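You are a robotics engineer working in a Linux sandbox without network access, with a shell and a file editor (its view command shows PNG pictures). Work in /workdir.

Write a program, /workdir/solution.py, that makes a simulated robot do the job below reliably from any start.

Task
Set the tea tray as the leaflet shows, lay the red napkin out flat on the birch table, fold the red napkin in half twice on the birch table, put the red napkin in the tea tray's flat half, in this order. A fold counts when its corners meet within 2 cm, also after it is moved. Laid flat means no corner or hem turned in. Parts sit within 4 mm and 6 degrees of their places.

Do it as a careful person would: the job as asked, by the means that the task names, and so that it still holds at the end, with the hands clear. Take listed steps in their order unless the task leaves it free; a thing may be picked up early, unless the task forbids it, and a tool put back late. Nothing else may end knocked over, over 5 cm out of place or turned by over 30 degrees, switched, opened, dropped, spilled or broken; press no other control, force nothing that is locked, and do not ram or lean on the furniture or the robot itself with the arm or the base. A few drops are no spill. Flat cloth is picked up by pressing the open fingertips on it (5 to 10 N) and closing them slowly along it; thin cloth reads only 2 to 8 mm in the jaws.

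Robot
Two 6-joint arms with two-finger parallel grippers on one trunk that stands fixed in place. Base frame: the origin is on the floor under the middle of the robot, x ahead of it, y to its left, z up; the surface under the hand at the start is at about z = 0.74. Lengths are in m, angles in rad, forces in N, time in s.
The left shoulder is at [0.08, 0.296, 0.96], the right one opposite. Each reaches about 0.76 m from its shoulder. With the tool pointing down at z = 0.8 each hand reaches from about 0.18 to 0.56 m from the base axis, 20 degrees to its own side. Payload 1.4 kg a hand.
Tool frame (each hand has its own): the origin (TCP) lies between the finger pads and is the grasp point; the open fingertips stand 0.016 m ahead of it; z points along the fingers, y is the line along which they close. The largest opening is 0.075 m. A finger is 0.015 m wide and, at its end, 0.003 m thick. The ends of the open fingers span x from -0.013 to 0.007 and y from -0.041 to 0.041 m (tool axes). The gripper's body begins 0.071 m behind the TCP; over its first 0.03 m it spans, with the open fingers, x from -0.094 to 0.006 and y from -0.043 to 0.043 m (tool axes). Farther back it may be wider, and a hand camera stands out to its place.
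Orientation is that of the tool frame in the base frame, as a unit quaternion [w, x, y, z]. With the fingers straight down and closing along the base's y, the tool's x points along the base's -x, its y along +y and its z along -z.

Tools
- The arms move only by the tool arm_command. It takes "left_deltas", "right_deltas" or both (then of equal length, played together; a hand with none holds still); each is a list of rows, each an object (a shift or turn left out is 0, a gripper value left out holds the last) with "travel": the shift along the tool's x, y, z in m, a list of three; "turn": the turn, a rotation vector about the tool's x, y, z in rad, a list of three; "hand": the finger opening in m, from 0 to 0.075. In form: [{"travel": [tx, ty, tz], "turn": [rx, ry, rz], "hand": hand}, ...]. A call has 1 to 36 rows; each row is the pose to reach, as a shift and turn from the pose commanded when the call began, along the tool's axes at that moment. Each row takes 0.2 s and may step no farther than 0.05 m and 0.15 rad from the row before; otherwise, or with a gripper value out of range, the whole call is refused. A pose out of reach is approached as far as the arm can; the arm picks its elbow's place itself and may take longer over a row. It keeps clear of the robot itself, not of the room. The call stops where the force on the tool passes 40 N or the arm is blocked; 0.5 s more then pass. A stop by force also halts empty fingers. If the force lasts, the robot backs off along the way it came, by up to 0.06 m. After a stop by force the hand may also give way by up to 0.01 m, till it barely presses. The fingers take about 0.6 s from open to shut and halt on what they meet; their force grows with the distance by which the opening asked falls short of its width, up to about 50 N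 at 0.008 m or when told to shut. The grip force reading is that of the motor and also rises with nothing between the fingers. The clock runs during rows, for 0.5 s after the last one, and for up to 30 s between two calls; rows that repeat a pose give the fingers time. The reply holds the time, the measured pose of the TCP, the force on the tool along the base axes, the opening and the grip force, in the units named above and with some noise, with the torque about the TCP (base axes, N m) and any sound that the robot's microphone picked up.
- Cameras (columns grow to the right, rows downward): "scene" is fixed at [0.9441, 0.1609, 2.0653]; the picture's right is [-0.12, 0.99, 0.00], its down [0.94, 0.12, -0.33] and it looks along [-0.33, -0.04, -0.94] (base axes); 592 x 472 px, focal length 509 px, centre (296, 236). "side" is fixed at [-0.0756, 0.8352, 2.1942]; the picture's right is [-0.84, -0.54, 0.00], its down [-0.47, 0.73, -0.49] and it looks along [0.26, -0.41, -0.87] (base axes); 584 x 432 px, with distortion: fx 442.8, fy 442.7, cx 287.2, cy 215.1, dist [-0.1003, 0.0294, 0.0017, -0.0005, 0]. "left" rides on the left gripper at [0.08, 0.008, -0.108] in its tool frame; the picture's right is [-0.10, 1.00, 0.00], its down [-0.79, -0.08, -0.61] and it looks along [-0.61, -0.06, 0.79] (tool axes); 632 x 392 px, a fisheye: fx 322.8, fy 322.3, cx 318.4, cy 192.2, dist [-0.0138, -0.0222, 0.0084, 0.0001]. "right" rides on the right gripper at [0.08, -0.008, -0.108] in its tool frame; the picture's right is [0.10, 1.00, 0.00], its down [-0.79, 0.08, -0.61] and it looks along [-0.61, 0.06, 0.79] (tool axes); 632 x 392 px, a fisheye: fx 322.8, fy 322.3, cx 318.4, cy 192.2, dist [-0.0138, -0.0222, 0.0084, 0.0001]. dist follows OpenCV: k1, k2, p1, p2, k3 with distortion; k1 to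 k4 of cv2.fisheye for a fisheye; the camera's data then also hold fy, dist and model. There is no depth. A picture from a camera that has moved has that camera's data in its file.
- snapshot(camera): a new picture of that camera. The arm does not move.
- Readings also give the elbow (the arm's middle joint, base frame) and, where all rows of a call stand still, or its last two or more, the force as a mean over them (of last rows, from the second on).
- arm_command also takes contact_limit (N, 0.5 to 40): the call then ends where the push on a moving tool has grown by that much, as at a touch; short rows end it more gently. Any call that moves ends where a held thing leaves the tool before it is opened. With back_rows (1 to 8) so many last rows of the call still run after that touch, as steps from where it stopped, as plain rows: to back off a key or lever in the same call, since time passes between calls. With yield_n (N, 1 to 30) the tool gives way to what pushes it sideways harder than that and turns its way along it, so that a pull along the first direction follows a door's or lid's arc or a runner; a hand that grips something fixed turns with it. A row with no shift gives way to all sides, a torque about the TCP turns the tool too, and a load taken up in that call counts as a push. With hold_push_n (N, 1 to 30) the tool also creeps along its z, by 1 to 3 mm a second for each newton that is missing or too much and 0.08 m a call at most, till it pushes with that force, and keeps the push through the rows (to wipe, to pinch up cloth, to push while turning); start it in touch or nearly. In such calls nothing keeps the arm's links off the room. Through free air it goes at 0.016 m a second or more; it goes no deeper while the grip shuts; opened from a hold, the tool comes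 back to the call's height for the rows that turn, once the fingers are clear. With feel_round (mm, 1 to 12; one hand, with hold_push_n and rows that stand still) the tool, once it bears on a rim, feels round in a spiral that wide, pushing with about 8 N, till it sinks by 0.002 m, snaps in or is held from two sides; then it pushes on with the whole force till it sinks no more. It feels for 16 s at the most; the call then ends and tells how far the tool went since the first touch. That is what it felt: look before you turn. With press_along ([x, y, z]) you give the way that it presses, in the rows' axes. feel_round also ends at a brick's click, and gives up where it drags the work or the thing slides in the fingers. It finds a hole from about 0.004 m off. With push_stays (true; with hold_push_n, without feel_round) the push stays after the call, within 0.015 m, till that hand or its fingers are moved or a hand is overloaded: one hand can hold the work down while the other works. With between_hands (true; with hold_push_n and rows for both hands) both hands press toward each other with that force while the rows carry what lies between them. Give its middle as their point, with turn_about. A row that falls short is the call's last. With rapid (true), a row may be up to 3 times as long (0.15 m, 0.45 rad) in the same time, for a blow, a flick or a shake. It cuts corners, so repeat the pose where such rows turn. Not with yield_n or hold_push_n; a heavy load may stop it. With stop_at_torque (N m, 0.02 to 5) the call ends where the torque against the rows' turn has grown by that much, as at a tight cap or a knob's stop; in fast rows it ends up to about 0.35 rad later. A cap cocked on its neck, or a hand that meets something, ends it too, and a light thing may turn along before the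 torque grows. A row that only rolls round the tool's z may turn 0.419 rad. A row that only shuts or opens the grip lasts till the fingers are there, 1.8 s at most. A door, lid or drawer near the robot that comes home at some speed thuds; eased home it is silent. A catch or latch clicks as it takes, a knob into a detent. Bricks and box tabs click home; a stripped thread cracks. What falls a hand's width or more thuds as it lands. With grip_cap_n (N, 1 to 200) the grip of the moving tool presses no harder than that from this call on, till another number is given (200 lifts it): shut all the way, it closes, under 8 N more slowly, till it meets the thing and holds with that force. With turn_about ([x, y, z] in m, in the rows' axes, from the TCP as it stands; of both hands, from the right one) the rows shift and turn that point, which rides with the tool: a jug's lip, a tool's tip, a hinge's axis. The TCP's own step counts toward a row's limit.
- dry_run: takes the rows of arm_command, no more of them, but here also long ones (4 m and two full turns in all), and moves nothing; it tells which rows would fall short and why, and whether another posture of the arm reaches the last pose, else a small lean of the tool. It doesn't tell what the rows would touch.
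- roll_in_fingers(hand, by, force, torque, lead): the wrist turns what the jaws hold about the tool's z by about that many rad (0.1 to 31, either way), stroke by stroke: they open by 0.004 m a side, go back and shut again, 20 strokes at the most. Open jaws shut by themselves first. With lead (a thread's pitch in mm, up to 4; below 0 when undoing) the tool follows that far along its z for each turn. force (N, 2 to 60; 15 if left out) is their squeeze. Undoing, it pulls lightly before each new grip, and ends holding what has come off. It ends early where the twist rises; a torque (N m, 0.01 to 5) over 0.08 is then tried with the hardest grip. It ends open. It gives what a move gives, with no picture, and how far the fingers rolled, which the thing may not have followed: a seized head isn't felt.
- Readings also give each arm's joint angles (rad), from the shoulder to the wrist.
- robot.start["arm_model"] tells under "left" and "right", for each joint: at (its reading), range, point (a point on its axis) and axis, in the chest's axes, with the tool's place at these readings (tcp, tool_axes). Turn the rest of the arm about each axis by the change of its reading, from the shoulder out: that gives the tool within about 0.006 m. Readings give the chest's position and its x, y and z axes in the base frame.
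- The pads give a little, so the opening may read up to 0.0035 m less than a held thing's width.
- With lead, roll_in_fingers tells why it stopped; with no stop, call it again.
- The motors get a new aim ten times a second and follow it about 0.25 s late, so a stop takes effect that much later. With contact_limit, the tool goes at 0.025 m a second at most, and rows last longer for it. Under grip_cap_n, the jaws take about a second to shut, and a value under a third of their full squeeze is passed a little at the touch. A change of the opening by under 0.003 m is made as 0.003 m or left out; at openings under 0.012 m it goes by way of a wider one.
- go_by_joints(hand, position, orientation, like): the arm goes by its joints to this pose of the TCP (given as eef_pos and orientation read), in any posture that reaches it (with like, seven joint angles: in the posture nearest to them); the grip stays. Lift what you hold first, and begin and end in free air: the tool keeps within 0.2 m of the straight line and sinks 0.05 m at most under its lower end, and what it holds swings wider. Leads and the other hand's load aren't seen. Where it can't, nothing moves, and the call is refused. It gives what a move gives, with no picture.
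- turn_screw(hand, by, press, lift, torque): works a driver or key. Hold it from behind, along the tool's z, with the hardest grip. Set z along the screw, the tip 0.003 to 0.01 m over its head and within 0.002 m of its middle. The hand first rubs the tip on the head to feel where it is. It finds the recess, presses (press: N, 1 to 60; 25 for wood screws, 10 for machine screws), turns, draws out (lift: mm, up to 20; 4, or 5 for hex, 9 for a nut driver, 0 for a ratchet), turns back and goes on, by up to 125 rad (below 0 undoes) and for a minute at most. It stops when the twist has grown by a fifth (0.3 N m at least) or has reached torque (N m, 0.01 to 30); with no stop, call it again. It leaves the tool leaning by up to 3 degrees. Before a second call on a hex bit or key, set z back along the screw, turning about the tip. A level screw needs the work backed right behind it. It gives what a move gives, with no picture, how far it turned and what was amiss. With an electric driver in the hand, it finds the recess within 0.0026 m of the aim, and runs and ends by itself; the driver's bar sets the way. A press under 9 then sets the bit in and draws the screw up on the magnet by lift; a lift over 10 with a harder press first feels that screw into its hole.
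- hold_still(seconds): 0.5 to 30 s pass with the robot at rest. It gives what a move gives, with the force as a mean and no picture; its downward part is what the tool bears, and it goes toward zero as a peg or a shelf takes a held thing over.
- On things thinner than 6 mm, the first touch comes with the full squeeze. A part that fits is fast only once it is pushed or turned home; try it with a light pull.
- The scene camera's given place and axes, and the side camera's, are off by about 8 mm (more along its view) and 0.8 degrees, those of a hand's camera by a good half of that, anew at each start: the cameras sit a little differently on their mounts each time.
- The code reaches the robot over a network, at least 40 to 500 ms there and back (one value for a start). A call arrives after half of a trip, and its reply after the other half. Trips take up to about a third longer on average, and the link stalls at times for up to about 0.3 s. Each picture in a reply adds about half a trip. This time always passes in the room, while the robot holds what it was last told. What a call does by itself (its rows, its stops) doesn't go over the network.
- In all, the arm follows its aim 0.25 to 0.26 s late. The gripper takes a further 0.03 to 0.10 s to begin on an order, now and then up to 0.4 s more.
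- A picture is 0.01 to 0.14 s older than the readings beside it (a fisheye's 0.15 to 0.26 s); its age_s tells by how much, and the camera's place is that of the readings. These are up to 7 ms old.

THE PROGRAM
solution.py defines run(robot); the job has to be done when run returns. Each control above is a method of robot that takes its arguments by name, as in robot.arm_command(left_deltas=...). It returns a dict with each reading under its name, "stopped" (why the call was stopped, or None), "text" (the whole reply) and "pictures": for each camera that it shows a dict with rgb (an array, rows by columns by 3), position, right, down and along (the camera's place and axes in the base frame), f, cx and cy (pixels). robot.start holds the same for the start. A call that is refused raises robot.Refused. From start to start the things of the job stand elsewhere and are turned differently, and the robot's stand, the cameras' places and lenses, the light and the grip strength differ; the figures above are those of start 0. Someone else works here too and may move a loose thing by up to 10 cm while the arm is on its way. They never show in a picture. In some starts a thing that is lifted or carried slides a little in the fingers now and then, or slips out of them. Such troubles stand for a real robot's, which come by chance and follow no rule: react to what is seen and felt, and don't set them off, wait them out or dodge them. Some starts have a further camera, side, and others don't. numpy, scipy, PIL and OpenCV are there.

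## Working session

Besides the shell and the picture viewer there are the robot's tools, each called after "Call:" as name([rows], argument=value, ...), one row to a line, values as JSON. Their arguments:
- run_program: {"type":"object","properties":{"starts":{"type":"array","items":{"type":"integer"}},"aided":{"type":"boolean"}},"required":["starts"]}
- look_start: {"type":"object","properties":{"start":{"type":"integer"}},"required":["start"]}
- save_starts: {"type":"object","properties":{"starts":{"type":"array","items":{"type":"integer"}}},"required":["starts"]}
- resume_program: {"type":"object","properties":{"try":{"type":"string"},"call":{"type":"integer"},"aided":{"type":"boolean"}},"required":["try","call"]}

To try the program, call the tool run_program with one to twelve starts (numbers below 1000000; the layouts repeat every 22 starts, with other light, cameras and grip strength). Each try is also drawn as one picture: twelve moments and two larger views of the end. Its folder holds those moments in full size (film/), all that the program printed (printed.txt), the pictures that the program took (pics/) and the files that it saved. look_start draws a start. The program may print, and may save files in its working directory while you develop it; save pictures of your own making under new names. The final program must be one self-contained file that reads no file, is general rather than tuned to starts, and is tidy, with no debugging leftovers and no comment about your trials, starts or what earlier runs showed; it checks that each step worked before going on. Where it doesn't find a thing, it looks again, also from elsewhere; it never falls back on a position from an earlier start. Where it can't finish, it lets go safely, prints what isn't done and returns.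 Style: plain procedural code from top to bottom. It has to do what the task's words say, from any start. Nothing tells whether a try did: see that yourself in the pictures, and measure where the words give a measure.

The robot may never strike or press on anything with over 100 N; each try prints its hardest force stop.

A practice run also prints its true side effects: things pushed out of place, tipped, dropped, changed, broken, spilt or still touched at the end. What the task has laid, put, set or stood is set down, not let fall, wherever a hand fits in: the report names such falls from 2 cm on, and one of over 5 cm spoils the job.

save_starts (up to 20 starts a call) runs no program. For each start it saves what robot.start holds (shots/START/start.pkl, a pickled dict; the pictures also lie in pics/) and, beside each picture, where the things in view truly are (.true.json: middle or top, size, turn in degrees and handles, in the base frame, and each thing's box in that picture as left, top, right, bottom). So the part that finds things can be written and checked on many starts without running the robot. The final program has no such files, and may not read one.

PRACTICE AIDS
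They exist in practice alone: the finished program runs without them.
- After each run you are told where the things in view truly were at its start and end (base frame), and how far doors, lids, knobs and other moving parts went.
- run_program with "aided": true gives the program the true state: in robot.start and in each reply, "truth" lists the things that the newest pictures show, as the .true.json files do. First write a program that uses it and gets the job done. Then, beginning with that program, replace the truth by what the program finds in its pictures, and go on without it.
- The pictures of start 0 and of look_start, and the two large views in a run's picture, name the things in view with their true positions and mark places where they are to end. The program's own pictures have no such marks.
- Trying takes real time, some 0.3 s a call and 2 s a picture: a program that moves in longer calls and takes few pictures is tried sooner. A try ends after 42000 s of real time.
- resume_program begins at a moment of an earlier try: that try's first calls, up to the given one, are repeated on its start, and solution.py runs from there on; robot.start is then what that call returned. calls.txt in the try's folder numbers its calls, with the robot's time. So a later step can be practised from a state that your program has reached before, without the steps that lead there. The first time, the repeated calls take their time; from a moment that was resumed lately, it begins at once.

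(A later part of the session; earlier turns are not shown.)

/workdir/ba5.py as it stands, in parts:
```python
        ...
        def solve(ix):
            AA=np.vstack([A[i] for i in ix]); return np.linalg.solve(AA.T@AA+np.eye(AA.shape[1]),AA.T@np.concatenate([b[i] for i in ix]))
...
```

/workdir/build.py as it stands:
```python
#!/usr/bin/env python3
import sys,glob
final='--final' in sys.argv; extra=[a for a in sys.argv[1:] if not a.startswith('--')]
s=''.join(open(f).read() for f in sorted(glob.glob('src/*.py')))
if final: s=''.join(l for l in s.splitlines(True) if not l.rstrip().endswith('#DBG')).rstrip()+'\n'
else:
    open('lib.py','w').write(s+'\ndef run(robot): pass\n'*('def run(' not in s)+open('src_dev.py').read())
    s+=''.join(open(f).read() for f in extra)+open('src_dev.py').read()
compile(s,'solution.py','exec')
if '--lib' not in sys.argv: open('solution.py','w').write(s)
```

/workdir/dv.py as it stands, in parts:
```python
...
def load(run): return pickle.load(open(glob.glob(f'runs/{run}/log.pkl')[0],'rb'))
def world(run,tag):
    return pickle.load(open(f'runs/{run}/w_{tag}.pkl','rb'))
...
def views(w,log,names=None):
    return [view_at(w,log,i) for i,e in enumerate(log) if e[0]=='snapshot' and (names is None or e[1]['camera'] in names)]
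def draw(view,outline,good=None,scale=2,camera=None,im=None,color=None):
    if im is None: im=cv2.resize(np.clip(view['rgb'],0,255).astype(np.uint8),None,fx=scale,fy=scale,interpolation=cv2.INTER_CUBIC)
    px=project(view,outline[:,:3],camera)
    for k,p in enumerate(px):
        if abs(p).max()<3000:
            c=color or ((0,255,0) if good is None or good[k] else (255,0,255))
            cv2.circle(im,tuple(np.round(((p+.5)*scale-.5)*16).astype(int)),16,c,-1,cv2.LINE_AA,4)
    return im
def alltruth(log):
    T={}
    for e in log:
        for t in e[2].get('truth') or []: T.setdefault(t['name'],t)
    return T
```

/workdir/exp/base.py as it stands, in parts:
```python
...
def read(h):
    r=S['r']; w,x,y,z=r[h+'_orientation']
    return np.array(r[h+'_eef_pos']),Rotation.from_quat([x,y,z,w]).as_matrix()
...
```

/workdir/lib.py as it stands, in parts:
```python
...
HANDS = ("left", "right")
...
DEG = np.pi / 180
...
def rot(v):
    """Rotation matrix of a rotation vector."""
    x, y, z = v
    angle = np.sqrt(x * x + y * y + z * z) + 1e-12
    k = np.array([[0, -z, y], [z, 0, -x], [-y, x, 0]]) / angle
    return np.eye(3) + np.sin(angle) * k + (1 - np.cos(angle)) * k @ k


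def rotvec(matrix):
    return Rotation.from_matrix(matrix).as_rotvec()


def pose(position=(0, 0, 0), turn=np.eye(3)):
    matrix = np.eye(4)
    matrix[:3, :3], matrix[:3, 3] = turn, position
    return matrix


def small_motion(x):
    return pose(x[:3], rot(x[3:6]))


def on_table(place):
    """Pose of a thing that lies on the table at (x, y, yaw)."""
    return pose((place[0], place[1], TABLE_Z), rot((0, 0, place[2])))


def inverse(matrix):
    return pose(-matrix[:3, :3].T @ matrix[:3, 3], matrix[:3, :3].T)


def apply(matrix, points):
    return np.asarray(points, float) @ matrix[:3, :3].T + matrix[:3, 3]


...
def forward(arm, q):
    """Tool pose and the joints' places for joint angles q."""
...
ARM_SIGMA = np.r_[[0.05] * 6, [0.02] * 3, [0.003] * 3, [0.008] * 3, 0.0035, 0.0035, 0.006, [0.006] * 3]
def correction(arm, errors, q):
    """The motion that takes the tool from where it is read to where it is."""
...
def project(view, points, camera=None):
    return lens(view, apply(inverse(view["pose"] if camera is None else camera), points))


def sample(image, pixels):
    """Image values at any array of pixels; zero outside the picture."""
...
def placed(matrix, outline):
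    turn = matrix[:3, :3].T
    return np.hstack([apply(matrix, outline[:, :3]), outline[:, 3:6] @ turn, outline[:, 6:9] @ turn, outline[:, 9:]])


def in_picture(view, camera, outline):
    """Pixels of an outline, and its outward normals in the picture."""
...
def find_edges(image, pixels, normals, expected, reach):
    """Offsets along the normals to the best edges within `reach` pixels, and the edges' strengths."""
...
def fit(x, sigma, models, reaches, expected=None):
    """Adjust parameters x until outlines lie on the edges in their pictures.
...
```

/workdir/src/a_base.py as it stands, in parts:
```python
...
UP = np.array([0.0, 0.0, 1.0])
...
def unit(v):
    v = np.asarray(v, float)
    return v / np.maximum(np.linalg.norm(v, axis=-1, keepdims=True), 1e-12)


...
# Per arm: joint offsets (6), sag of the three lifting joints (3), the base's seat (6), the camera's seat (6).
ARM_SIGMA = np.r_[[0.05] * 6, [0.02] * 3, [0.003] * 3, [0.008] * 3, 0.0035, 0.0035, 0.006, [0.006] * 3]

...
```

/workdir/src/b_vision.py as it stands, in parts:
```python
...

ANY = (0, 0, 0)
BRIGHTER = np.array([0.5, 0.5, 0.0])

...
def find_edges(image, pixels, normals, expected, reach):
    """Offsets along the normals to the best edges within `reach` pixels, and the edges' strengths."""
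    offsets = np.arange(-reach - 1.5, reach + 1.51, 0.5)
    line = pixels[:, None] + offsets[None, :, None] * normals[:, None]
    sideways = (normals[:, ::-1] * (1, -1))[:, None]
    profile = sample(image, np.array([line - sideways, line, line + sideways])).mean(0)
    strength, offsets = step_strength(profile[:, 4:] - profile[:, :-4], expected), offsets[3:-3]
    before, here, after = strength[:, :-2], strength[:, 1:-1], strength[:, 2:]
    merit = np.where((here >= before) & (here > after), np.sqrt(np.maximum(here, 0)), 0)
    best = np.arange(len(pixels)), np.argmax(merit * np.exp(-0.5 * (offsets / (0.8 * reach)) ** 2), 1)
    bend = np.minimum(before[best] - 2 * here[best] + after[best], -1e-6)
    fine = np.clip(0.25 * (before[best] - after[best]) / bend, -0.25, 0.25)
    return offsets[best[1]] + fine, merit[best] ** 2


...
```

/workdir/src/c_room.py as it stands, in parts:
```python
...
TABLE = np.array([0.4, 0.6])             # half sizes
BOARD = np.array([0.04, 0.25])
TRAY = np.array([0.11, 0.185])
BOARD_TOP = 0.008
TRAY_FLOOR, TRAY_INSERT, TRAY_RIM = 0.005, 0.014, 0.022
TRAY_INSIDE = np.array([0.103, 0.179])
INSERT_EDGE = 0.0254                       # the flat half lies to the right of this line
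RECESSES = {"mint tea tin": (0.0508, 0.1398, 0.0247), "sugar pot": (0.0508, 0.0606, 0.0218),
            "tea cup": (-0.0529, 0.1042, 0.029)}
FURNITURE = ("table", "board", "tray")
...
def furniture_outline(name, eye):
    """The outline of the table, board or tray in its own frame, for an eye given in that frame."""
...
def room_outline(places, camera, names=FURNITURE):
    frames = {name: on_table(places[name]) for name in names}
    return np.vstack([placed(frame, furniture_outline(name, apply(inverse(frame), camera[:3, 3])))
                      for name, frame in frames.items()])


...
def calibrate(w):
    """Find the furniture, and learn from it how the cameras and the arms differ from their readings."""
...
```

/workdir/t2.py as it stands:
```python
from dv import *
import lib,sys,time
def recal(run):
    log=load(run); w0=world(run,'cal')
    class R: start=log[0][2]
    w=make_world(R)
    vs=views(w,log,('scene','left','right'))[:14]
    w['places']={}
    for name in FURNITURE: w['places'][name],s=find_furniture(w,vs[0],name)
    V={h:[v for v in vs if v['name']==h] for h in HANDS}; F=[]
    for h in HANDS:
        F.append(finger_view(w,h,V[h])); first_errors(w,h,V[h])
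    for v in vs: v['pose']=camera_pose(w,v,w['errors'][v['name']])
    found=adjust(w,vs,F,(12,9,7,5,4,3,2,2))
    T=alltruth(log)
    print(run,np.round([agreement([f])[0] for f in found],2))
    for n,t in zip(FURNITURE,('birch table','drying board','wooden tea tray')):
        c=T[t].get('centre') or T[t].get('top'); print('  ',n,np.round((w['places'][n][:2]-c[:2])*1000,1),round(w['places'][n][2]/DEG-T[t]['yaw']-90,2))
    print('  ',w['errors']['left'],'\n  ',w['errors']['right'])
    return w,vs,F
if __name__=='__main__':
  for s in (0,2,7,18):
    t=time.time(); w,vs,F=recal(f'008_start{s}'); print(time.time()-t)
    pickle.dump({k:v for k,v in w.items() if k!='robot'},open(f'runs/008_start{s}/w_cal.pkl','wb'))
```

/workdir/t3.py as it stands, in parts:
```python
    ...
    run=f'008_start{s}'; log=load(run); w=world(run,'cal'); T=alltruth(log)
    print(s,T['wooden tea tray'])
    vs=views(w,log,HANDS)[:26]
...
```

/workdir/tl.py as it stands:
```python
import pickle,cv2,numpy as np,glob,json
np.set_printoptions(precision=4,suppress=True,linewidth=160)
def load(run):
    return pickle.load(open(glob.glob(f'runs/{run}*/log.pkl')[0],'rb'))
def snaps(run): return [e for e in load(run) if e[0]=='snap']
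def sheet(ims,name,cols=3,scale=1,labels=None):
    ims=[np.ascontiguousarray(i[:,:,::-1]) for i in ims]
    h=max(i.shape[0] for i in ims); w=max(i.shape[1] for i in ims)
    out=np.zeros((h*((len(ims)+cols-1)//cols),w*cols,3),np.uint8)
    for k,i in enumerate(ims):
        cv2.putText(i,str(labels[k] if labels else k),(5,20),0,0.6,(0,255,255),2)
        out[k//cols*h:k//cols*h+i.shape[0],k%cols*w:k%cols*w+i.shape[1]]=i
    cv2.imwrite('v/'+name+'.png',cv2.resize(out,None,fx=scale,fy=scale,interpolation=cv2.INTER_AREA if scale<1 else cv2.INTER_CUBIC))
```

```bash
cd /workdir && cat > t5.py <<'EOF'
from dv import *
# collect correspondences from free per-view fits
C={}
for s in (0,2,7,18):
    run=f'008_start{s}'; log=load(run); w=world(run,'cal'); T=alltruth(log)
    vs=views(w,log,HANDS)[:26]; L=[]
    for v in vs:
        start=v['pose']; P=w['places']
        def model(x): return start@small_motion(x),room_outline(P,start),True
        x,cov,found=fit(np.zeros(6),np.r_[[.02]*3,[.05]*3],[(v,range(6),model)],(12,9,7,5,4,3,2,2))
        cam=start@small_motion(x); parts=[]
        for n in FURNITURE:
            F=on_table(P[n]); o=furniture_outline(n,apply(inverse(F),cam[:3,3])); px,nn=in_picture(v,cam,placed(F,o))
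            off,st=find_edges(v['rgb'],px,nn,o[:,9:],3); ok=(sample(v['free'],px)>.99)&(st>10)&(abs(off)<2.5)
            parts.append((n,o[ok],(px+off[:,None]*nn)[ok],nn[ok],np.flatnonzero(ok)))
        L.append(({k:x for k,x in v.items() if k not in('rgb','free','truth')},cam,parts))
    C[s]=(w,T,L)
    for k in ('robot','reading'): w.pop(k,None)
pickle.dump(C,open('corr.pkl','wb'))
EOF
python t5.py; cat > t6.py <<'EOF'
from dv import *
C=pickle.load(open('corr.pkl','rb'))
# free camera per view; shared geometry: look for model biases
def geom(n,o,idx,g):
    p=o[:,:3].copy()
    if n=='table':
        p[:,:2]+=o[:,6:8]*g[0:2]; p[:,2]+=g[2]
    if n=='board':
        p[:,:2]+=o[:,6:8]*g[3:5]
    if n=='tray':
        ringm=idx<120; p[ringm,:2]+=o[ringm,6:8]*g[5]
        outer=idx>=192; p[outer,:2]+=o[outer,6:8]*g[6:8]
        inner=(idx>=144)&(idx<192); p[inner,:2]+=o[inner,6:8]*g[8]
        ins=(idx>=120)&(idx<144); p[ins,:2]+=o[ins,6:8]*g[9]
        p[idx<144,2]+=g[10]
    return p
for s,(w,T,L) in C.items():
    L=L[:13]
    def res(x):
        g=x[:11]; pl={'table':w['places']['table'],'board':w['places']['board']+x[11:14],'tray':w['places']['tray']+x[14:17]}
        out=[x[:11]/.005,x[17:19]/.01,x[20:26]/[.03,5,5]*0 if 0 else x[20:26]/np.tile([.03,5,5],2),x[19:20]/1]
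        for k,(v,cam,parts) in enumerate(L):
            c=cam@small_motion(x[26+6*k:32+6*k]); li=x[20:23] if v['name']=='left' else x[23:26]
            vv=dict(v,focal=v['focal']*(1+li[0]),centre=v['centre']+li[1:])
            for n,o,px,nn,idx in parts:
                if len(o): out.append(np.sum((project(vv,apply(on_table(pl[n]),geom(n,o,idx,g)),c)-px)*nn,1)+x[19]*np.sign(o[:,9]))
            out.append(x[26+6*k:32+6*k]/.05)
        return np.concatenate(out)
    x0=np.zeros(26+6*len(L)); r0=res(x0)
    r=least_squares(res,x0,loss='cauchy',f_scale=.4,x_scale='jac',max_nfev=25)
    print(s,'med',np.median(abs(r0)),np.median(abs(r.fun)),'geom mm',np.round(r.x[:11]*1000,2),'bias',r.x[19].round(2),'lens',r.x[20:26])
EOF
time python t6.py
```

```text
0 med 0.18031126494098076 0.13587184227968752 geom mm [-2.26 -2.23 -0.44 -0.37 -1.47  0.65 -0.53 -0.47  0.1   1.2   0.87] bias -0.48 lens [-0.0023  1.904   0.5492  0.0036 -2.1104  0.9605]
2 med 0.17556444990669032 0.1477900618665976 geom mm [-2.69 -2.51 -0.72 -0.65 -1.18  0.62 -0.85 -0.72 -0.14  1.34  1.04] bias -0.52 lens [-0.0009  0.7066  0.7629  0.0036 -2.287   0.6753]
7 med 0.20101801149299756 0.13144186346580705 geom mm [-1.05  0.49 -1.23 -0.68 -0.65  0.37 -0.96 -1.05 -0.34  1.13  0.88] bias -0.4 lens [-0.0008 -0.9695  0.9279  0.001  -2.7643 -0.624 ]
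18 med 0.18113615911521475 0.1418986003550979 geom mm [-2.9  -2.49 -0.71 -0.61 -1.53  0.52 -0.48 -1.01  0.11  1.24  0.59] bias -0.47 lens [-0.0013  1.335   0.5626  0.0033 -2.2835  0.8969]
real	0m27.067s
user	0m36.143s
sys	0m0.088s
```

```bash
cd /workdir && python - <<'EOF'
import re
s=open('src/b_vision.py').read()
s=s.replace("""    profile = sample(image, np.array([line - sideways, line, line + sideways])).mean(0)
""","""    light = (sample(image, np.array([line - sideways, line, line + sideways])) ** GAMMA).mean(0) + 100
    profile = light * light.mean(1, keepdims=True) ** (1 / GAMMA - 1) / GAMMA
""")
s=s.replace("""ANY = (0, 0, 0)
""","""GAMMA = 2.2                                # a lens blurs light, so edges are placed in light, not in pixel values
ANY = (0, 0, 0)
""")
open('src/b_vision.py','w').write(s)
EOF
./build.py --lib; python t5.py; sed -i 's/x\[20:26\]\/np.tile(\[.03,5,5\],2)/x[20:26]\/np.tile([.0001,.01,.01],2)/' t6.py; python t6.py
```

```text
0 med 0.21291103333417685 0.13064648696891334 geom mm [-1.16 -1.39 -0.5  -1.15 -2.98  0.61 -0.84 -0.45 -0.34  1.15  1.42] bias -0.16 lens [-0.      0.      0.0001  0.     -0.      0.    ]
2 med 0.2212835695216056 0.12093290356762892 geom mm [-0.08 -0.32 -0.49 -1.3  -0.52  0.53 -1.05 -0.25 -1.47  1.18  2.07] bias -0.13 lens [-0.      0.      0.0001  0.      0.     -0.    ]
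7 med 0.20804699617913625 0.1394441274670223 geom mm [-0.42 -0.17 -0.97 -1.33 -1.54  0.5  -0.88 -0.89 -0.41  1.22  1.34] bias -0.13 lens [-0.     -0.      0.0001  0.     -0.     -0.    ]
18 med 0.20790644508034684 0.12646570318493938 geom mm [-0.16 -0.97 -0.06 -1.26 -1.37  0.45 -0.98 -0.33 -1.66  1.11  2.11] bias -0.07 lens [-0.      0.0001  0.0001  0.      0.     -0.    ]
```

```bash
cd /workdir && cat > t6.py <<'EOF'
from dv import *
from scipy.sparse import lil_matrix
C=pickle.load(open('corr.pkl','rb'))
names='tabx taby brdx brdy brdtop r0 r1 r2 x0 y0 x1 y1 x2 y2 insz insy inx iny outx outy rim'.split()
def geom(n,o,idx,g):
    G=dict(zip(names,g)); p=o[:,:3].copy()
    if n=='table': p[:,:2]+=o[:,6:8]*g[0:2]
    if n=='board':
        p[:,:2]+=o[:,6:8]*g[2:4]; p[o[:,2]>0,2]+=G['brdtop']
    if n=='tray':
        for k in range(3):
            m=idx//40==k; p[m,:2]+=o[m,6:8]*g[5+k]+g[8+2*k:10+2*k]
        outer=idx>=192; p[outer,:2]+=o[outer,6:8]*g[18:20]
        inner=(idx>=144)&(idx<192); p[inner,:2]-=o[inner,6:8]*g[16:18]
        ins=(idx>=120)&(idx<144); p[ins,1]+=G['insy']
        p[abs(o[:,2]-TRAY_INSERT)<1e-5,2]+=G['insz']; p[abs(o[:,2]-TRAY_RIM)<1e-5,2]+=G['rim']
    return p
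N=len(names); V=[(si,w,v,cam,parts) for si,(s,(w,T,L)) in enumerate(C.items()) for v,cam,parts in L[:13]]
o0=N+1+24
def vres(x,k):
    si,w,v,cam,parts=V[k]; d=x[N+1+6*si:N+7+6*si]
    pl={'table':w['places']['table'],'board':w['places']['board']+d[:3],'tray':w['places']['tray']+d[3:]}
    c=cam@small_motion(x[o0+6*k:o0+6+6*k])
    return np.concatenate([np.sum((project(v,apply(on_table(pl[n]),geom(n,o,idx,x[:N])),c)-px)*nn,1)+x[N]*np.sign(o[:,9]) for n,o,px,nn,idx in parts if len(o)])
x=np.zeros(o0+6*len(V)); sig=np.r_[[.0003]*2,[.003]*(N-2),.3,[.02]*24,[.05]*6*len(V)]
for it in range(8):
    H=np.diag(sig**-2.); b=-x/sig**2; R=[]
    for k in range(len(V)):
        r=vres(x,k); R.append(r); idx=np.r_[np.arange(N+1),N+1+6*V[k][0]+np.arange(6),o0+6*k+np.arange(6)]
        J=np.stack([(vres(x+1e-6*(np.arange(len(x))==i),k)-r)/1e-6 for i in idx],1); W=1/(1+(r/.35)**2)**2/.3**2
        H[np.ix_(idx,idx)]+=J.T@(J*W[:,None]); b[idx]-=J.T@(r*W)
    x+=np.linalg.solve(H,b)
print(np.median(abs(np.concatenate(R))),x[N]); sd=np.sqrt(np.diag(np.linalg.inv(H)))
for n,a,s in zip(names,x,sd): print(n,round(a*1000,2),round(s*1000,2))
EOF
time python t6.py
```

```text
0.10861695931269358 -0.0005804832666862787
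tabx -0.57 0.2
taby 0.38 0.26
brdx -1.1 0.04
brdy -0.51 0.17
brdtop -0.73 0.11
r0 0.7 0.03
r1 0.58 0.03
r2 0.4 0.03
x0 1.7 0.06
y0 1.04 0.09
x1 1.6 0.05
y1 0.74 0.05
x2 0.77 0.05
y2 0.55 0.07
insz 0.27 0.07
insy 1.19 0.05
inx 1.11 0.07
iny 0.8 0.11
outx -0.63 0.08
outy 0.66 0.11
rim -1.27 0.1
real	0m4.340s
user	0m4.415s
sys	0m0.095s
```

```bash
cd /workdir && python - <<'EOF'
s=open('src/c_room.py').read()
s=s.replace("BOARD = np.array([0.04, 0.25])","BOARD = np.array([0.039, 0.2495])")
s=s.replace("TRAY = np.array([0.11, 0.185])","TRAY = np.array([0.1094, 0.1854])")
s=s.replace("0.005, 0.014, 0.022","0.005, 0.0143, 0.021").replace("[0.103, 0.179]","[0.104, 0.1798]").replace("INSERT_EDGE = 0.0254","INSERT_EDGE = 0.0266")
s=s.replace("(0.0508, 0.1398, 0.0247)","(0.0525, 0.1408, 0.0254)").replace("(0.0508, 0.0606, 0.0218)","(0.0524, 0.0613, 0.0224)").replace("(-0.0529, 0.1042, 0.029)","(-0.0521, 0.1048, 0.0294)")
open('src/c_room.py','w').write(s)
EOF
./build.py --lib; python t5.py; python t6.py | tr '\n' ';'; cat > t7.py <<'EOF'
from dv import *
import sys
C=pickle.load(open('corr.pkl','rb'))
def levers(arm,q):
    read,pl=forward(arm,q); return np.linalg.norm(apply(read,(-0.04,0,-0.15))[:2]-pl[1:4,:2],axis=1)-(0.3,0.3,0.06)
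def torques(arm,q,com):
    read,pl=forward(arm,q); c=apply(read,com)
    ax=[rotvec(forward(arm,q+1e-3*e)[0][:3,:3]@read[:3,:3].T)/1e-3 for e in np.eye(6)]
    return np.array([np.cross(c-p,(0,0,-1))@a for p,a in zip(pl,ax)])
def cur(arm,e,q): return correction(arm,e,q)@forward(arm,q)[0]
def split(arm,e,q):
    A=forward(arm,q+e[:6])[0]; B=forward(arm,q+e[6:12])[0]
    return pose(A[:3,3],B[:3,:3])
def split2(arm,e,q):
    t=torques(arm,q,(0,0,-.12))*e[12:18]*3
    A=forward(arm,q+e[:6]+t)[0]; B=forward(arm,q+e[6:12]+t)[0]
    return pose(A[:3,3],B[:3,:3])
def toolrot(arm,e,q): return forward(arm,q+e[:6])[0]@small_motion(e[6:12])
def toolrot2(arm,e,q): return forward(arm,q+e[:6]+torques(arm,q,(0,0,-.12))*e[12:18]*3)[0]@small_motion(e[6:12])
def toolrot3(arm,e,q): return forward(arm,q+e[:6]+np.tanh(torques(arm,q,(0,0,-.12))/.01)*e[12:18])[0]@small_motion(e[6:12])
def joints(arm,e,q): return forward(arm,q+e[:6])[0]
def jointsflex(arm,e,q): return forward(arm,q+e[:6]+torques(arm,q,(0,0,-.12))*e[6:12]*3)[0]
M={'cur':(cur,ARM_SIGMA[:15]),'joints':(joints,[.05]*6),'jointsflex':(jointsflex,[.05]*6+[.03]*6),'split':(split,[.02]*6+[.05]*6),'split2':(split2,[.02]*6+[.05]*6+[.02]*6),
   'toolrot':(toolrot,[.03]*6+[.003]*3+[.05]*3),'toolrot2':(toolrot2,[.03]*6+[.003]*3+[.05]*3+[.02]*6),'toolrot3':(toolrot3,[.03]*6+[.003]*3+[.05]*3+[.01]*6)}
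for name in sys.argv[1:] or M:
  f,sg=M[name]; n=len(sg); print('==',name)
  for s,(w,T,L) in C.items():
    L=L[:13]; P0=np.concatenate([w['places'][k] for k in FURNITURE])
    sig=np.r_[[.03,.03,.05]*3,np.tile(np.r_[sg,[.0003]*3,[.004]*3],2)]
    def vres(x,k):
        v,cam,parts=L[k]; h=v['name']; o=9+(n+6)*HANDS.index(h); e=x[o:o+n]; q=v['joints'][h]; arm=w['arms'][h]
        c=f(arm,e,q)@inverse(forward(arm,q)[0])@v['stated']@small_motion(w['errors'][h][15:]+x[o+n:o+n+6]); pl=dict(zip(FURNITURE,(P0+x[:9]).reshape(3,3)))
        return np.concatenate([np.sum((project(v,apply(on_table(pl[nm]),o_[:,:3]),c)-px)*nn,1) for nm,o_,px,nn,idx in parts if len(o_)])
    x=np.zeros(len(sig))
    for sc in (20,8,3,1.5,1,1):
        H=np.diag(sig**-2.); b=-x/sig**2; R=[]
        for k in range(len(L)):
            r=vres(x,k); R.append(r); idx=np.r_[np.arange(9),9+(n+6)*HANDS.index(L[k][0]['name'])+np.arange(n+6)]
            J=np.stack([(vres(x+1e-6*(np.arange(len(x))==i),k)-r)/1e-6 for i in idx],1); W=1/(1+(r/sc)**2)
            H[np.ix_(idx,idx)]+=J.T@(J*W[:,None]); b[idx]-=J.T@(r*W)
        x+=np.linalg.solve(H,b)
    pl=(P0+x[:9]).reshape(3,3); t=T['wooden tea tray']
    print(s,'%.3f'%np.mean(np.minimum(abs(np.concatenate(R)),2)),np.round([np.median(abs(r)) for r in R],1),np.round((pl[2,:2]-t['centre'][:2])*1000,1),round(pl[0,2]/DEG,2))
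    if sys.argv[1:]: print('   ',np.round(x[9:9+n]*1000),'\n   ',np.round(x[15+n:15+2*n]*1000))
EOF
time python t7.py
```

```text
0.11302451180091452 0.0003738327830200499;tabx -0.6 0.2;taby 0.4 0.26;brdx -0.4 0.03;brdy -0.98 0.17;brdtop 0.02 0.11;r0 0.01 0.03;r1 -0.01 0.03;r2 0.02 0.03;x0 0.36 0.05;y0 0.19 0.09;x1 0.35 0.05;y1 0.17 0.05;x2 0.28 0.04;y2 0.13 0.07;insz -0.2 0.07;insy 0.12 0.05;inx 0.52 0.06;iny 0.14 0.11;outx -0.18 0.08;outy 0.21 0.11;rim -0.24 0.1;== cur
0 0.439 [0.4 0.2 0.2 0.7 0.6 0.5 0.3 0.3 0.1 0.2 0.4 0.5 0.6] [12.1 -8.7] -1.42
2 0.403 [0.6 0.2 0.2 1.1 0.5 0.4 0.2 0.2 0.2 0.3 0.3 0.2 0.6] [ 0.9 14.5] 1.64
7 0.407 [0.3 0.4 0.3 0.4 0.4 0.3 0.2 0.3 0.2 0.3 0.7 0.2 0.6] [-3.4 12.9] 0.79
18 0.407 [0.5 0.2 0.2 1.1 0.5 0.3 0.2 0.2 0.2 0.2 0.2 0.9 0.6] [7.2 0. ] -0.02
== joints
0 0.641 [0.7 0.3 0.4 2.  1.  0.7 0.4 1.  0.3 0.2 0.3 3.1 0.9] [8.9 1.2] -0.37
2 0.829 [1.3 0.3 0.5 1.4 1.1 0.3 0.4 0.8 1.3 0.6 4.3 1.1 0.8] [-4.6 19.4] 2.46
7 0.526 [0.4 0.4 0.6 0.8 0.4 0.5 0.2 0.9 0.3 0.4 3.2 0.2 0.6] [-6.  19.4] 1.83
18 0.687 [0.9 0.4 0.6 3.1 1.4 0.3 0.4 0.3 0.2 0.3 0.7 2.4 1.4] [2.7 6.2] 0.57
== jointsflex
0 0.522 [0.7 0.3 0.4 2.2 0.6 0.5 0.4 0.4 0.2 0.2 0.3 1.  0.6] [ 7.3 -5.8] -1.1
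2 0.567 [0.6 0.3 0.4 1.7 0.4 0.2 0.4 1.1 0.3 0.3 1.  0.4 0.6] [-5.4 14.3] 1.89
7 0.435 [0.4 0.4 0.4 0.6 0.4 0.2 0.3 0.3 0.2 0.3 1.6 0.2 0.7] [-6.2 17.5] 1.68
18 0.531 [0.6 0.3 0.4 2.5 0.5 0.3 0.3 0.4 0.2 0.3 0.5 0.9 0.5] [2.2 4.9] 0.53
== split
0 0.575 [0.7 0.4 0.4 3.4 0.7 0.7 0.3 0.3 0.3 0.3 1.  0.9 0.4] [  7.9 -10.5] -1.75
2 0.630 [1.3 0.4 0.4 2.9 0.6 0.4 0.3 0.6 0.4 0.3 3.3 0.7 0.5] [-4.8  6.9] 0.91
7 0.463 [0.6 0.4 0.3 0.8 0.4 0.3 0.3 0.3 0.3 0.3 1.7 0.3 0.6] [-7.9 10.5] 0.98
18 0.598 [0.9 0.4 0.5 3.3 0.7 0.3 0.2 0.3 0.2 0.3 0.3 0.6 0.5] [ 2.5 -1. ] -0.28
== split2
0 0.507 [0.7 0.4 0.4 2.8 0.7 0.5 0.3 0.3 0.1 0.2 0.3 0.5 0.5] [ 7.3 -7.4] -1.35
2 0.564 [0.8 0.3 0.4 2.2 0.4 0.2 0.3 0.7 0.3 0.3 1.2 0.6 0.4] [-5.9 12.7] 1.68
7 0.400 [0.4 0.4 0.3 0.7 0.3 0.2 0.2 0.4 0.2 0.3 0.6 0.2 0.6] [-6.1 19.4] 1.82
18 0.495 [0.6 0.3 0.4 2.6 0.6 0.2 0.2 0.2 0.1 0.3 0.5 0.6 0.3] [2.1 2.2] 0.17
== toolrot
0 0.574 [0.6 0.3 0.3 2.4 0.7 0.5 0.4 0.5 0.3 0.2 0.8 1.5 0.5] [ 8.9 -0.8] -0.65
2 0.678 [0.9 0.2 0.4 2.3 1.  0.3 0.4 0.7 0.7 0.5 3.1 0.4 0.6] [-4.7 15.3] 2.04
7 0.484 [0.5 0.4 0.3 1.6 0.4 0.3 0.2 0.8 0.3 0.3 3.3 0.2 0.6] [-7.4 16.8] 1.56
18 0.628 [0.8 0.4 0.5 2.7 1.  0.5 0.4 0.3 0.2 0.3 0.7 0.7 0.6] [2.9 7.2] 0.72
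== toolrot2
0 0.496 [0.7 0.3 0.4 2.3 0.5 0.6 0.3 0.2 0.2 0.2 0.3 0.8 0.6] [ 7.4 -5.3] -1.1
2 0.549 [0.7 0.3 0.4 1.9 0.4 0.3 0.4 0.8 0.3 0.4 0.8 0.4 0.6] [-6. 15.] 2.0
7 0.428 [0.5 0.4 0.3 0.9 0.4 0.3 0.2 0.3 0.2 0.2 2.1 0.2 0.7] [-7.7 17.5] 1.67
18 0.511 [0.7 0.3 0.5 2.3 0.4 0.4 0.3 0.3 0.2 0.3 0.6 0.6 0.5] [1.6 5.2] 0.53
== toolrot3
0 0.511 [0.7 0.5 0.4 1.6 0.3 0.3 0.3 0.4 0.2 0.2 1.  0.4 0.6] [5.  3.8] 0.08
2 0.578 [0.8 0.4 0.4 0.7 0.3 0.3 0.3 0.8 0.3 0.3 3.1 0.3 0.7] [-8.8 20.7] 2.8
7 0.435 [0.4 0.5 0.3 1.  0.3 0.3 0.2 0.4 0.3 0.3 2.5 0.2 0.8] [-7.8 21.7] 2.03
18 0.583 [0.8 0.5 0.5 1.1 0.6 0.5 0.3 0.5 0.2 0.2 0.6 0.6 0.8] [ 0.5 10.6] 1.14
real	1m21.972s
user	1m22.007s
sys	0m0.044s
```

```bash
cd /workdir && sed -i 's/\[.0003\]\*3,\[.004\]\*3/[.01]*3,[.01]*3/; s/np.round(x\[9:9+n\]\*1000)/np.round(x[9:15+n]*1000)/; s/np.round(x\[15+n:15+2\*n\]\*1000)/np.round(x[15+n:21+2*n]*1000)/' t7.py && python t7.py joints jointsflex cur
```

```text
== joints
0 0.574 [0.6 0.3 0.3 2.4 0.7 0.5 0.4 0.4 0.3 0.2 0.9 1.1 0.5] [ 8.9 -1. ] -0.66
    [ 22.  23. -34. -16.  20. -34.   4.  -2.  -6.  -8.  -5.   2.] 
    [-14.  30.   8. -23.  -4. -27.  -2.   4. -14.  -1.   3.   1.]
2 0.679 [0.9 0.3 0.4 2.3 1.1 0.3 0.4 0.7 0.7 0.5 3.2 0.4 0.6] [-4.7 15.8] 2.1
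    [-34.   8.  -3.   0.   6.  46.   1.  -1.  -7. -14.  -0.   1.] 
    [ 17.  44. -18. -82. -11.  67.   5.   2. -16. -13.  -4.  -1.]
7 0.484 [0.5 0.5 0.3 1.6 0.4 0.3 0.2 0.8 0.3 0.3 3.3 0.2 0.6] [-7.3 16.7] 1.55
    [-21.  32. -55.  70.  13.  -2.  -1.  -4.  -3. -11.   2.   2.] 
    [  9.  30. -33. -11. -32.  15.   0.   3.  -8.  -4.  -3.  -2.]
18 0.627 [0.8 0.4 0.5 2.7 1.  0.5 0.4 0.3 0.2 0.3 0.7 0.6 0.6] [2.9 7.4] 0.75
    [-10.   6.   2. -32.   9.   4.   2.  -1.  -7. -10.  -2.  -2.] 
    [ 17.  26. -12. -45.  33. -21.  -1.   3. -10.  -0.   3.   2.]
== jointsflex
0 0.489 [0.7 0.4 0.4 2.2 0.4 0.6 0.3 0.2 0.1 0.2 0.3 0.7 0.6] [ 7.4 -5.1] -1.08
    [ 29.  12. -54. -16.  19. -37.   0.  -9.  54. -15. -66.  -2.   4.  -4.  -2.  -7.  -5.   1.] 
    [-29. -46.  12.  33. -17. -34.   0.  27.  -4.  76. -35.  -3.   2.  -4.   5.  -0.  -9.  -8.]
2 0.532 [0.7 0.3 0.4 1.9 0.3 0.3 0.4 0.8 0.3 0.3 0.5 0.3 0.5] [-5.9 14.1] 1.89
    [ -31.    9.  -45.    6.    3.   42.    0.  -15.   72.  -38. -110.   -5.    1.   -3.   -3.  -18.    3.    1.] 
    [ 13. -52.  46. -80. -11.  66.   0.  40. -44.  72. 135.   0.   5.  -2.  -5.   7.  -4.  -1.]
7 0.414 [0.5 0.4 0.3 0.9 0.3 0.2 0.2 0.3 0.2 0.2 2.3 0.2 0.7] [-7.6 16.5] 1.58
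    [ -21.   49. -113.   74.   14.    1.    0.  -19.   81.  -22.  -18.    4.   -0.   -7.    0.   -9.    0.    2.] 
    [  6.  17.   1.   6. -37.  10.   0.   3. -53. 122. -58.   6.  -0.  -1.  -4.  -3.  -5.  -4.]
18 0.500 [0.6 0.3 0.5 2.2 0.3 0.4 0.3 0.3 0.2 0.2 0.6 0.7 0.5] [1.5 5.5] 0.57
    [  -5.   23.  -56.  -11.    8.    4.    0.  -28.   77.  -19. -130.   -4.    2.   -6.   -1.  -20.    0.   -1.] 
    [ 10.  -9. -23.   7.  22. -23.   0.  12.  -8.  86.  -1.  -1.   1.  -4.   3.  -0.  -6.  -7.]
== cur
0 0.410 [0.5 0.3 0.3 0.6 0.4 0.4 0.2 0.3 0.2 0.2 0.2 0.5 0.6] [11.7 -8.7] -1.46
    [ 36.  33. -55.  10.  18. -35.   1.  34.  11.  -1.  -1. -15.   3. -25.  -1.   6.   2.  -6.   4.  -7.  -1.] 
    [-28.  -5.  38.  -6.  -6. -27.  26.  47. -11.   1.   1.   1.   9. -12.  -1.   1.  -1.  -0.   0.  -2.  -2.]
2 0.377 [0.6 0.2 0.2 0.9 0.3 0.3 0.2 0.2 0.2 0.2 0.2 0.2 0.5] [-0.  14.3] 1.69
    [-25.  27. -18.  14.   3.  46.  -5.  60. -41.   1.   2. -12.   4. -30.   1.   1.   1.  -6.  -2.  -1.   1.] 
    [ 16.  35.  -1. -83. -16.  71.   9.  44. -13.  -1.  -3.  -1.   1. -24.   0.   1.   1.  -6.  -4.  -1.   2.]
7 0.380 [0.3 0.4 0.2 0.6 0.3 0.2 0.2 0.3 0.2 0.3 0.5 0.2 0.6] [-3.8 10.6] 0.68
    [ -5.  54. -63.  73.  14.   1.  -9.  38.  28.   0.   4.   2.  -2. -14.   0.  -0.  -6.   1.  -4.  -0.   2.] 
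    [  8.   4.  61. -88. -34.  27.  11.  -7. -57.  -0.  -4.   5.  -4. -16.   0.   0.   6. -10.  -3.  -1.   2.]
18 0.390 [0.5 0.2 0.2 1.  0.4 0.3 0.2 0.2 0.2 0.2 0.2 1.  0.5] [6.3 0.1] 0.01
    [  3.  28. -15. -16.   8.   4. -19.  92. -57.   0.  -2.  -8.   2. -24.  -0.   3.  -1.  -4.  -3.  -3.  -3.] 
    [  4.   4.  11. -37.  33. -19.  23.  42. -34.  -0.   2.  -2.   8.  -9.   0.   0.   2.  -4.  -0.  -1.  -2.]
```

```bash
cd /workdir && python - <<'EOF'
s=open('t7.py').read()
s=s.replace("for name in sys.argv[1:] or M:","""def gt(arm,q):
    read,pl=forward(arm,q); ax=[]; turn=np.eye(3)
    for a,an in zip(arm['axes'],q-arm['at']):
        ax.append(turn@a); turn=rot(turn@a*an)@turn
    ms=[(1,(pl[1]+pl[2])/2,1.4),(2,(pl[2]+pl[3])/2,1.0),(3,(pl[3]+pl[4])/2,.45),(4,pl[5],.4),(5,apply(read,(-.02,0,-.1)),.8)]
    return np.array([sum(m*np.cross(c-pl[j],(0,0,-9.8))@ax[j] for k,c,m in ms if k>=j) for j in range(6)])
SC=np.array([1,10,7,1.5,.5,.2])
def m1(arm,e,q): return pose(e[6:9])@forward(arm,q+e[:6])[0]
def m2(arm,e,q): return pose(e[6:9])@forward(arm,q+e[:6]+np.r_[0,e[9:14]]*gt(arm,q)/SC)[0]
def m3(arm,e,q): return pose(e[6:9])@forward(arm,q+e[:6]+np.r_[0,e[9:14]]*gt(arm,q)/SC+np.r_[0,0,0,e[14:17]]*np.tanh(gt(arm,q)/SC*15))[0]
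def m4(arm,e,q): return pose(e[6:9])@forward(arm,q+e[:6]*np.r_[1,1,1,1,1,1]+e[9:15]*(q-(0,.5,1.4,1.1,1.57,0)))[0]
M.update(m1=(m1,[.05]*6+[.02]*3),m2=(m2,[.05]*6+[.02]*3+[.05]*5),m3=(m3,[.05]*6+[.02]*3+[.05]*5+[.01]*3),m4=(m4,[.05]*6+[.02]*3+[.03]*6))
for name in sys.argv[1:] or M:""").replace("[.01]*3,[.01]*3","[.001]*3,[.005]*3")
open('t7.py','w').write(s)
EOF
(python t7.py m1 m2 > o1.txt & python t7.py m3 m4 >o2.txt; wait); cat o1.txt o2.txt
```

```text
== m1
0 0.530 [0.6 0.3 0.4 2.3 0.4 0.6 0.3 0.6 0.2 0.2 0.4 2.  0.5] [5.8 1.4] -0.17
    [ 15.  11. -55.  13.  19. -44.  -2.  -1. -13.   3.   0.  -8.  -5.   3.  -7.] 
    [-12.  39.  35. -58.   2. -30.   2.  -2.  22.   1.  -2.  -3.  -1.   8.   3.]
2 0.664 [0.8 0.3 0.4 2.6 0.7 0.3 0.4 0.4 0.9 0.5 3.3 0.7 0.5] [ 2.6 10.7] 1.2
    [-15.  -2. -38.  41.   5.  45.   7.   3. -16.   1.   1. -10. -11.   3.  -1.] 
    [  -3.   56.  -14. -103.  -14.   71.   -6.   -6.   15.    3.   -1.   -7.   -7.    5.   -5.]
7 0.474 [0.5 0.5 0.4 1.1 0.4 0.4 0.2 0.5 0.3 0.3 1.7 0.2 0.6] [-2.8  7.4] 0.49
    [ -2.  31. -49.  64.  13.  -0.   4.   2.   1.  -1.  -3.  -3. -10.   1.   3.] 
    [ -7.  37.  15. -67. -35.  24.  -6.  -5.  23.   3.  -2.  -2.  -1.   2.  -8.]
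18 0.572 [0.8 0.4 0.4 2.5 0.6 0.4 0.3 0.7 0.2 0.3 0.5 1.3 0.6] [6.9 0.2] -0.0
    [  3.  -2. -49.  25.   8.  -2.   4.  -2. -20.   2.   2. -10. -10.   3.  -6.] 
    [  1.  36.  11. -77.  37. -18.  -4.  -0.  17.   1.  -1.  -3.  -0.   7.   1.]
== m2
0 0.477 [0.6 0.3 0.3 2.4 0.4 0.7 0.3 0.3 0.1 0.2 0.4 0.5 0.6] [ 4.2 -0.3] -0.24
    [ 18.   0. -99.  20.  21. -44.  -4.  -2. -15.   2.  51.   0.  25. -32.   3.  -1.  -6.   2.   1. -10.] 
    [-14. -39.  26.  15. -10. -33.   6.   2.  -1.  26. -12.  22.  -4. -45.   1.  -2.  -1.  -1.  -3.  -5.]
2 0.529 [0.6 0.3 0.4 2.6 0.4 0.4 0.4 0.3 0.3 0.3 0.9 0.3 0.8] [0.9 8.6] 1.03
    [ -16.  -10. -112.   14.    2.   42.    6.    2.   -6.   -2.  145.  -21.  -28. -107.    0.   -0.   -5.   -8.    3.    1.] 
    [  3. -60. -43. -19. -16.  73.  -3.  -2. -17.  34.  22.  27.   2. -36.   1.  -1.  -0.  -1.  -5.  -7.]
7 0.419 [0.4 0.4 0.3 0.9 0.3 0.2 0.2 0.3 0.2 0.3 0.9 0.2 0.6] [-3.1  6.6] 0.64
    [  -3.   28. -122.   83.   16.    1.    4.   -0.   -6.   -3.   70.  -10.  -21.   85.    0.   -2.   -2.   -4.    0.    1.] 
    [-14.  -6.  88. -56. -34.  11.  -5.  -2.  14.  18. -91.  37.  -9.  86.   1.  -2.  -1.  -1.   0.  -4.]
18 0.503 [0.6 0.4 0.4 2.8 0.5 0.5 0.3 0.3 0.1 0.2 0.4 0.7 0.5] [ 5.5 -1.8] -0.13
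    [   6.    5. -142.   -1.    8.   -1.    2.   -3.   -8.  -10.  157.  -22.   -0. -129.    2.   -1.   -5.   -7.    2.   -6.] 
    [  0. -42.  34. -10.  29. -22.   0.   3.  -5.  27. -50.  27.  15. -18.  -0.  -2.  -2.   0.  -0.  -1.]
== m3
0 0.449 [0.7 0.3 0.3 1.2 0.4 0.5 0.3 0.3 0.1 0.2 0.3 0.6 0.6] [ 3.7 -0.3] -0.27
    [ 14.  -5. -89. -18.  25. -45.  -3.  -2.  -6.   1.  85. -18. 310.   1.   4. -26.   0.   2.  -2.  -5.   9.  -4. -10.] 
    [-15. -38.  17.   1. -12. -32.   6.   2.   2.  25.  18.   3.  -3.  -9.   4.  -1.  -5.   1.  -2.  -0.   1.  -4.  -8.]
2 0.509 [0.7 0.3 0.4 1.8 0.3 0.4 0.4 0.3 0.3 0.2 0.4 0.3 0.6] [0.8 8.9] 1.07
    [-15. -10. -80.  15.   5.  44.   7.   2.  -7.  -5.  99. -19.   5.  -8.   3.   0.  -5.   0.  -2.  -5.  -7.   1.  -1.] 
    [  3. -41. -11. -57.  -8.  72.  -4.  -2.  -6.  28.  17.  46. -46. -10.  -8.   6.  -6.   1.  -1.  -0.  -6.  -0.  -4.]
7 0.346 [0.3 0.4 0.2 0.8 0.2 0.1 0.2 0.2 0.2 0.2 0.2 0.2 0.7] [-3.7  6.2] 0.51
    [  -3.   10.  -53.   36.   19.    2.    4.    1.    1.   -0.   55.  -15. -120.   47.    4.   10.   28.   -1.   -3.   -2.    2.   -3.    1.] 
    [ -10.  -15.   69. -102.  -33.   19.   -4.   -3.   17.   -1.   30.    6.   27.   23.    8.   -5.   14.    2.   -1.   -1.   -2.    1.   -5.]
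18 0.440 [0.5 0.3 0.3 1.5 0.4 0.5 0.2 0.3 0.1 0.3 0.4 0.8 0.5] [ 5.4 -1.1] -0.16
    [   6.   12. -113.  -26.    9.    2.    3.   -1.   -2.  -19.  141.  -34.  213.  -12.    7.  -16.   -7.    1.   -4.   -5.    1.   -1.   -5.] 
    [  3. -39.  10.  15.  23. -22.  -1.   0. -12.  22. -53.   8. -16. -12.   9.   5.  -7.  -1.  -2.  -1.   4.  -6.  -2.]
== m4
0 0.457 [0.7 0.3 0.3 2.  0.4 0.6 0.4 0.2 0.2 0.2 0.4 0.5 0.3] [ 3.8 -0.6] -0.04
    [ 16.  -5. -34.  11.  23. -43.  -2.  -3. -10.   3.  -9.  -5. -10. -63.   1.   3.  -2.  -4. -12.   3.  -9.] 
    [-19. -18.  -7.  44.  -6. -42.   4.   4. -11.  -2.  -3. -23. -29.  16.  -2.   0.  -1.  -1.  -2.  -2.  -3.]
2 0.461 [0.7 0.3 0.3 2.4 0.3 0.4 0.4 0.2 0.3 0.2 0.6 0.3 0.6] [-0.9  7.4] 1.4
    [-17. -16.  -8.  31.   6.  47.   6.  -2. -10.   5. -10.  -7.  -8. -71.   4.   1.  -3.  -4. -22.   4.  -1.] 
    [-24. -44. -10. -10.  -8.  52.  -2.   4. -20.  19.  -4. -35. -41.  34.   0.   2.  -1.  -0.  -6.  -1.  -7.]
7 0.390 [0.4 0.5 0.3 0.6 0.3 0.3 0.2 0.2 0.2 0.2 0.5 0.2 0.5] [-4.2  6.4] 0.68
    [ -5.  15. -83. 110.  14.  -0.   5.  -1. -15.   4.  15.  11.  -4.  10.   0.   0.  -2.  -3.  -5.   1.   1.] 
    [-17.  -6.   5. -29. -30.   3.  -5.  -0.   3.  -4.  -5. -24. -21.  10.  -9.   2.  -0.   0.  -1.   4.  -3.]
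18 0.442 [0.5 0.3 0.3 3.2 0.4 0.5 0.3 0.3 0.2 0.2 0.6 0.4 0.2] [ 4.6 -2.4] -0.04
    [  2.  -5. -26.  15.   5.   1.   2.  -4. -10.   4.  -1.   4.  -2. -89.   3.   1.  -2.  -4. -24.   5.  -1.] 
    [ -7. -31.  -8.  15.  31. -29.   0.   4. -13.   4.   6. -18. -25.  -6.  -5.   0.  -0.  -0.  -5.  -1.  -2.]
```

```bash
cd /workdir
sed -i 's/ARM_SIGMA = np.r_\[\[0.05\] \* 6, \[0.02\] \* 3, \[0.003\] \* 3, \[0.008\] \* 3/ARM_SIGMA = np.r_[[0.05] * 6, [0.04] * 3, [0.006] * 3, [0.012] * 3/' src/a_base.py && ./build.py --lib && python t2.py | grep -v '^   \[' && cat > t8.py <<'EOF'
from dv import *
import sys
NAMES=['mint tea tin','sugar pot','sugar pot lid','tea cup','tea infuser','cup lid']
def crop(v,c,size=.11,n=250):
    # perspective re-render looking at c, upright
    e=v['pose'][:3,3]; z=unit(c-e); x=unit(np.cross(z,UP)); y=np.cross(z,x); g=np.linspace(-size/2,size/2,n)
    P=c+g[None,:,None]*x+g[:,None,None]*y
    px=project(v,P).astype(np.float32)
    return np.clip(cv2.remap(v['rgb'],px,None,cv2.INTER_CUBIC),0,255).astype(np.uint8)
if __name__=='__main__':
  ims=[]
  for run,idx in (('008_start2',(0,1,2,8)),('008_start7',(0,1,2,6))):
    log=load(run); w=world(run,'cal'); T=alltruth(log); vs=views(w,log,HANDS)
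    G=on_table(w['places']['board'])@inverse(on_table(np.r_[T['drying board']['centre'][:2],0]))
    for n in NAMES: print(T[n])
    for i in idx:
        for n in NAMES: ims.append(crop(vs[i],apply(G,T[n]['centre'])))
  sheet(ims,'a',cols=6)
EOF
python t8.py
```

```text
008_start0 [0.95 0.76 0.82 0.85 0.22 0.37 0.84 0.85 0.67 0.86 0.9  0.87 0.51 0.55 0.94 0.97]
   table [2.5 3.8] -0.15
   board [1.8 6.6] -0.1
   tray [3.  3.3] -0.23
14.059742450714111
008_start2 [0.96 0.82 0.87 0.94 0.31 0.51 0.81 0.92 0.95 0.79 0.92 0.95 0.89 0.46 0.83 0.77]
   table [5.8 5.7] 0.47
   board [3.4 4.3] 0.51
   tray [4.3 4.3] 0.81
14.005581140518188
008_start7 [0.96 0.77 0.65 0.79 0.64 0.6  0.87 0.84 0.89 0.8  0.88 0.71 0.91 0.48 0.89 0.88]
   table [-2.4  1.5] -0.15
   board [-2.7  2.7] 0.01
   tray [-1.7  2.2] -0.25
14.1305251121521
008_start18 [0.88 0.78 0.86 0.9  0.22 0.4  0.83 0.85 0.68 0.81 0.85 0.87 0.46 0.48 0.83 0.95]
   table [ 7.2 -4.9] -0.41
   board [ 7.4 -1. ] -0.38
   tray [ 7.8 -2.8] -0.26
14.270060777664185
{'name': 'mint tea tin', 'centre': [0.306, 0.262, 0.778], 'size': [0.049, 0.049, 0.06], 'yaw': -24.0, 'tilt': 0, 'foot_top_z': [0.748, 0.808]}
{'name': 'sugar pot', 'centre': [0.303, 0.187, 0.77], 'size': [0.042, 0.042, 0.044], 'yaw': -137.0, 'tilt': 0, 'foot_top_z': [0.748, 0.792]}
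{'name': 'sugar pot lid', 'centre': [0.277, 0.111, 0.757], 'size': [0.043, 0.043, 0.018], 'yaw': 56.0, 'tilt': 0, 'foot_top_z': [0.748, 0.766]}
{'name': 'tea cup', 'centre': [0.294, 0.544, 0.784], 'size': [0.056, 0.056, 0.072], 'yaw': 162.0, 'tilt': 0, 'foot_top_z': [0.748, 0.82]}
{'name': 'tea infuser', 'centre': [0.293, 0.449, 0.775], 'size': [0.058, 0.058, 0.054], 'yaw': -5.0, 'tilt': 0, 'foot_top_z': [0.748, 0.802]}
{'name': 'cup lid', 'centre': [0.281, 0.362, 0.763], 'size': [0.058, 0.058, 0.03], 'yaw': 121.0, 'tilt': 0, 'foot_top_z': [0.748, 0.778]}
{'name': 'mint tea tin', 'centre': [0.41, 0.175, 0.775], 'size': [0.049, 0.049, 0.06], 'yaw': -36.0, 'tilt': 15, 'foot_top_z': [0.737, 0.813]}
{'name': 'sugar pot', 'centre': [0.465, 0.104, 0.77], 'size': [0.042, 0.042, 0.044], 'yaw': -90.0, 'tilt': 0, 'foot_top_z': [0.748, 0.792]}
{'name': 'sugar pot lid', 'centre': [0.448, -0.021, 0.754], 'size': [0.043, 0.043, 0.018], 'yaw': 94.0, 'tilt': 19, 'foot_top_z': [0.738, 0.77]}
{'name': 'tea cup', 'centre': [0.444, 0.467, 0.784], 'size': [0.056, 0.056, 0.072], 'yaw': -176.0, 'tilt': 0, 'foot_top_z': [0.748, 0.82]}
{'name': 'tea infuser', 'centre': [0.406, 0.366, 0.771], 'size': [0.058, 0.058, 0.054], 'yaw': 122.0, 'tilt': 14, 'foot_top_z': [0.736, 0.807]}
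{'name': 'cup lid', 'centre': [0.468, 0.256, 0.763], 'size': [0.058, 0.058, 0.03], 'yaw': -102.0, 'tilt': 0, 'foot_top_z': [0.748, 0.778]}
```

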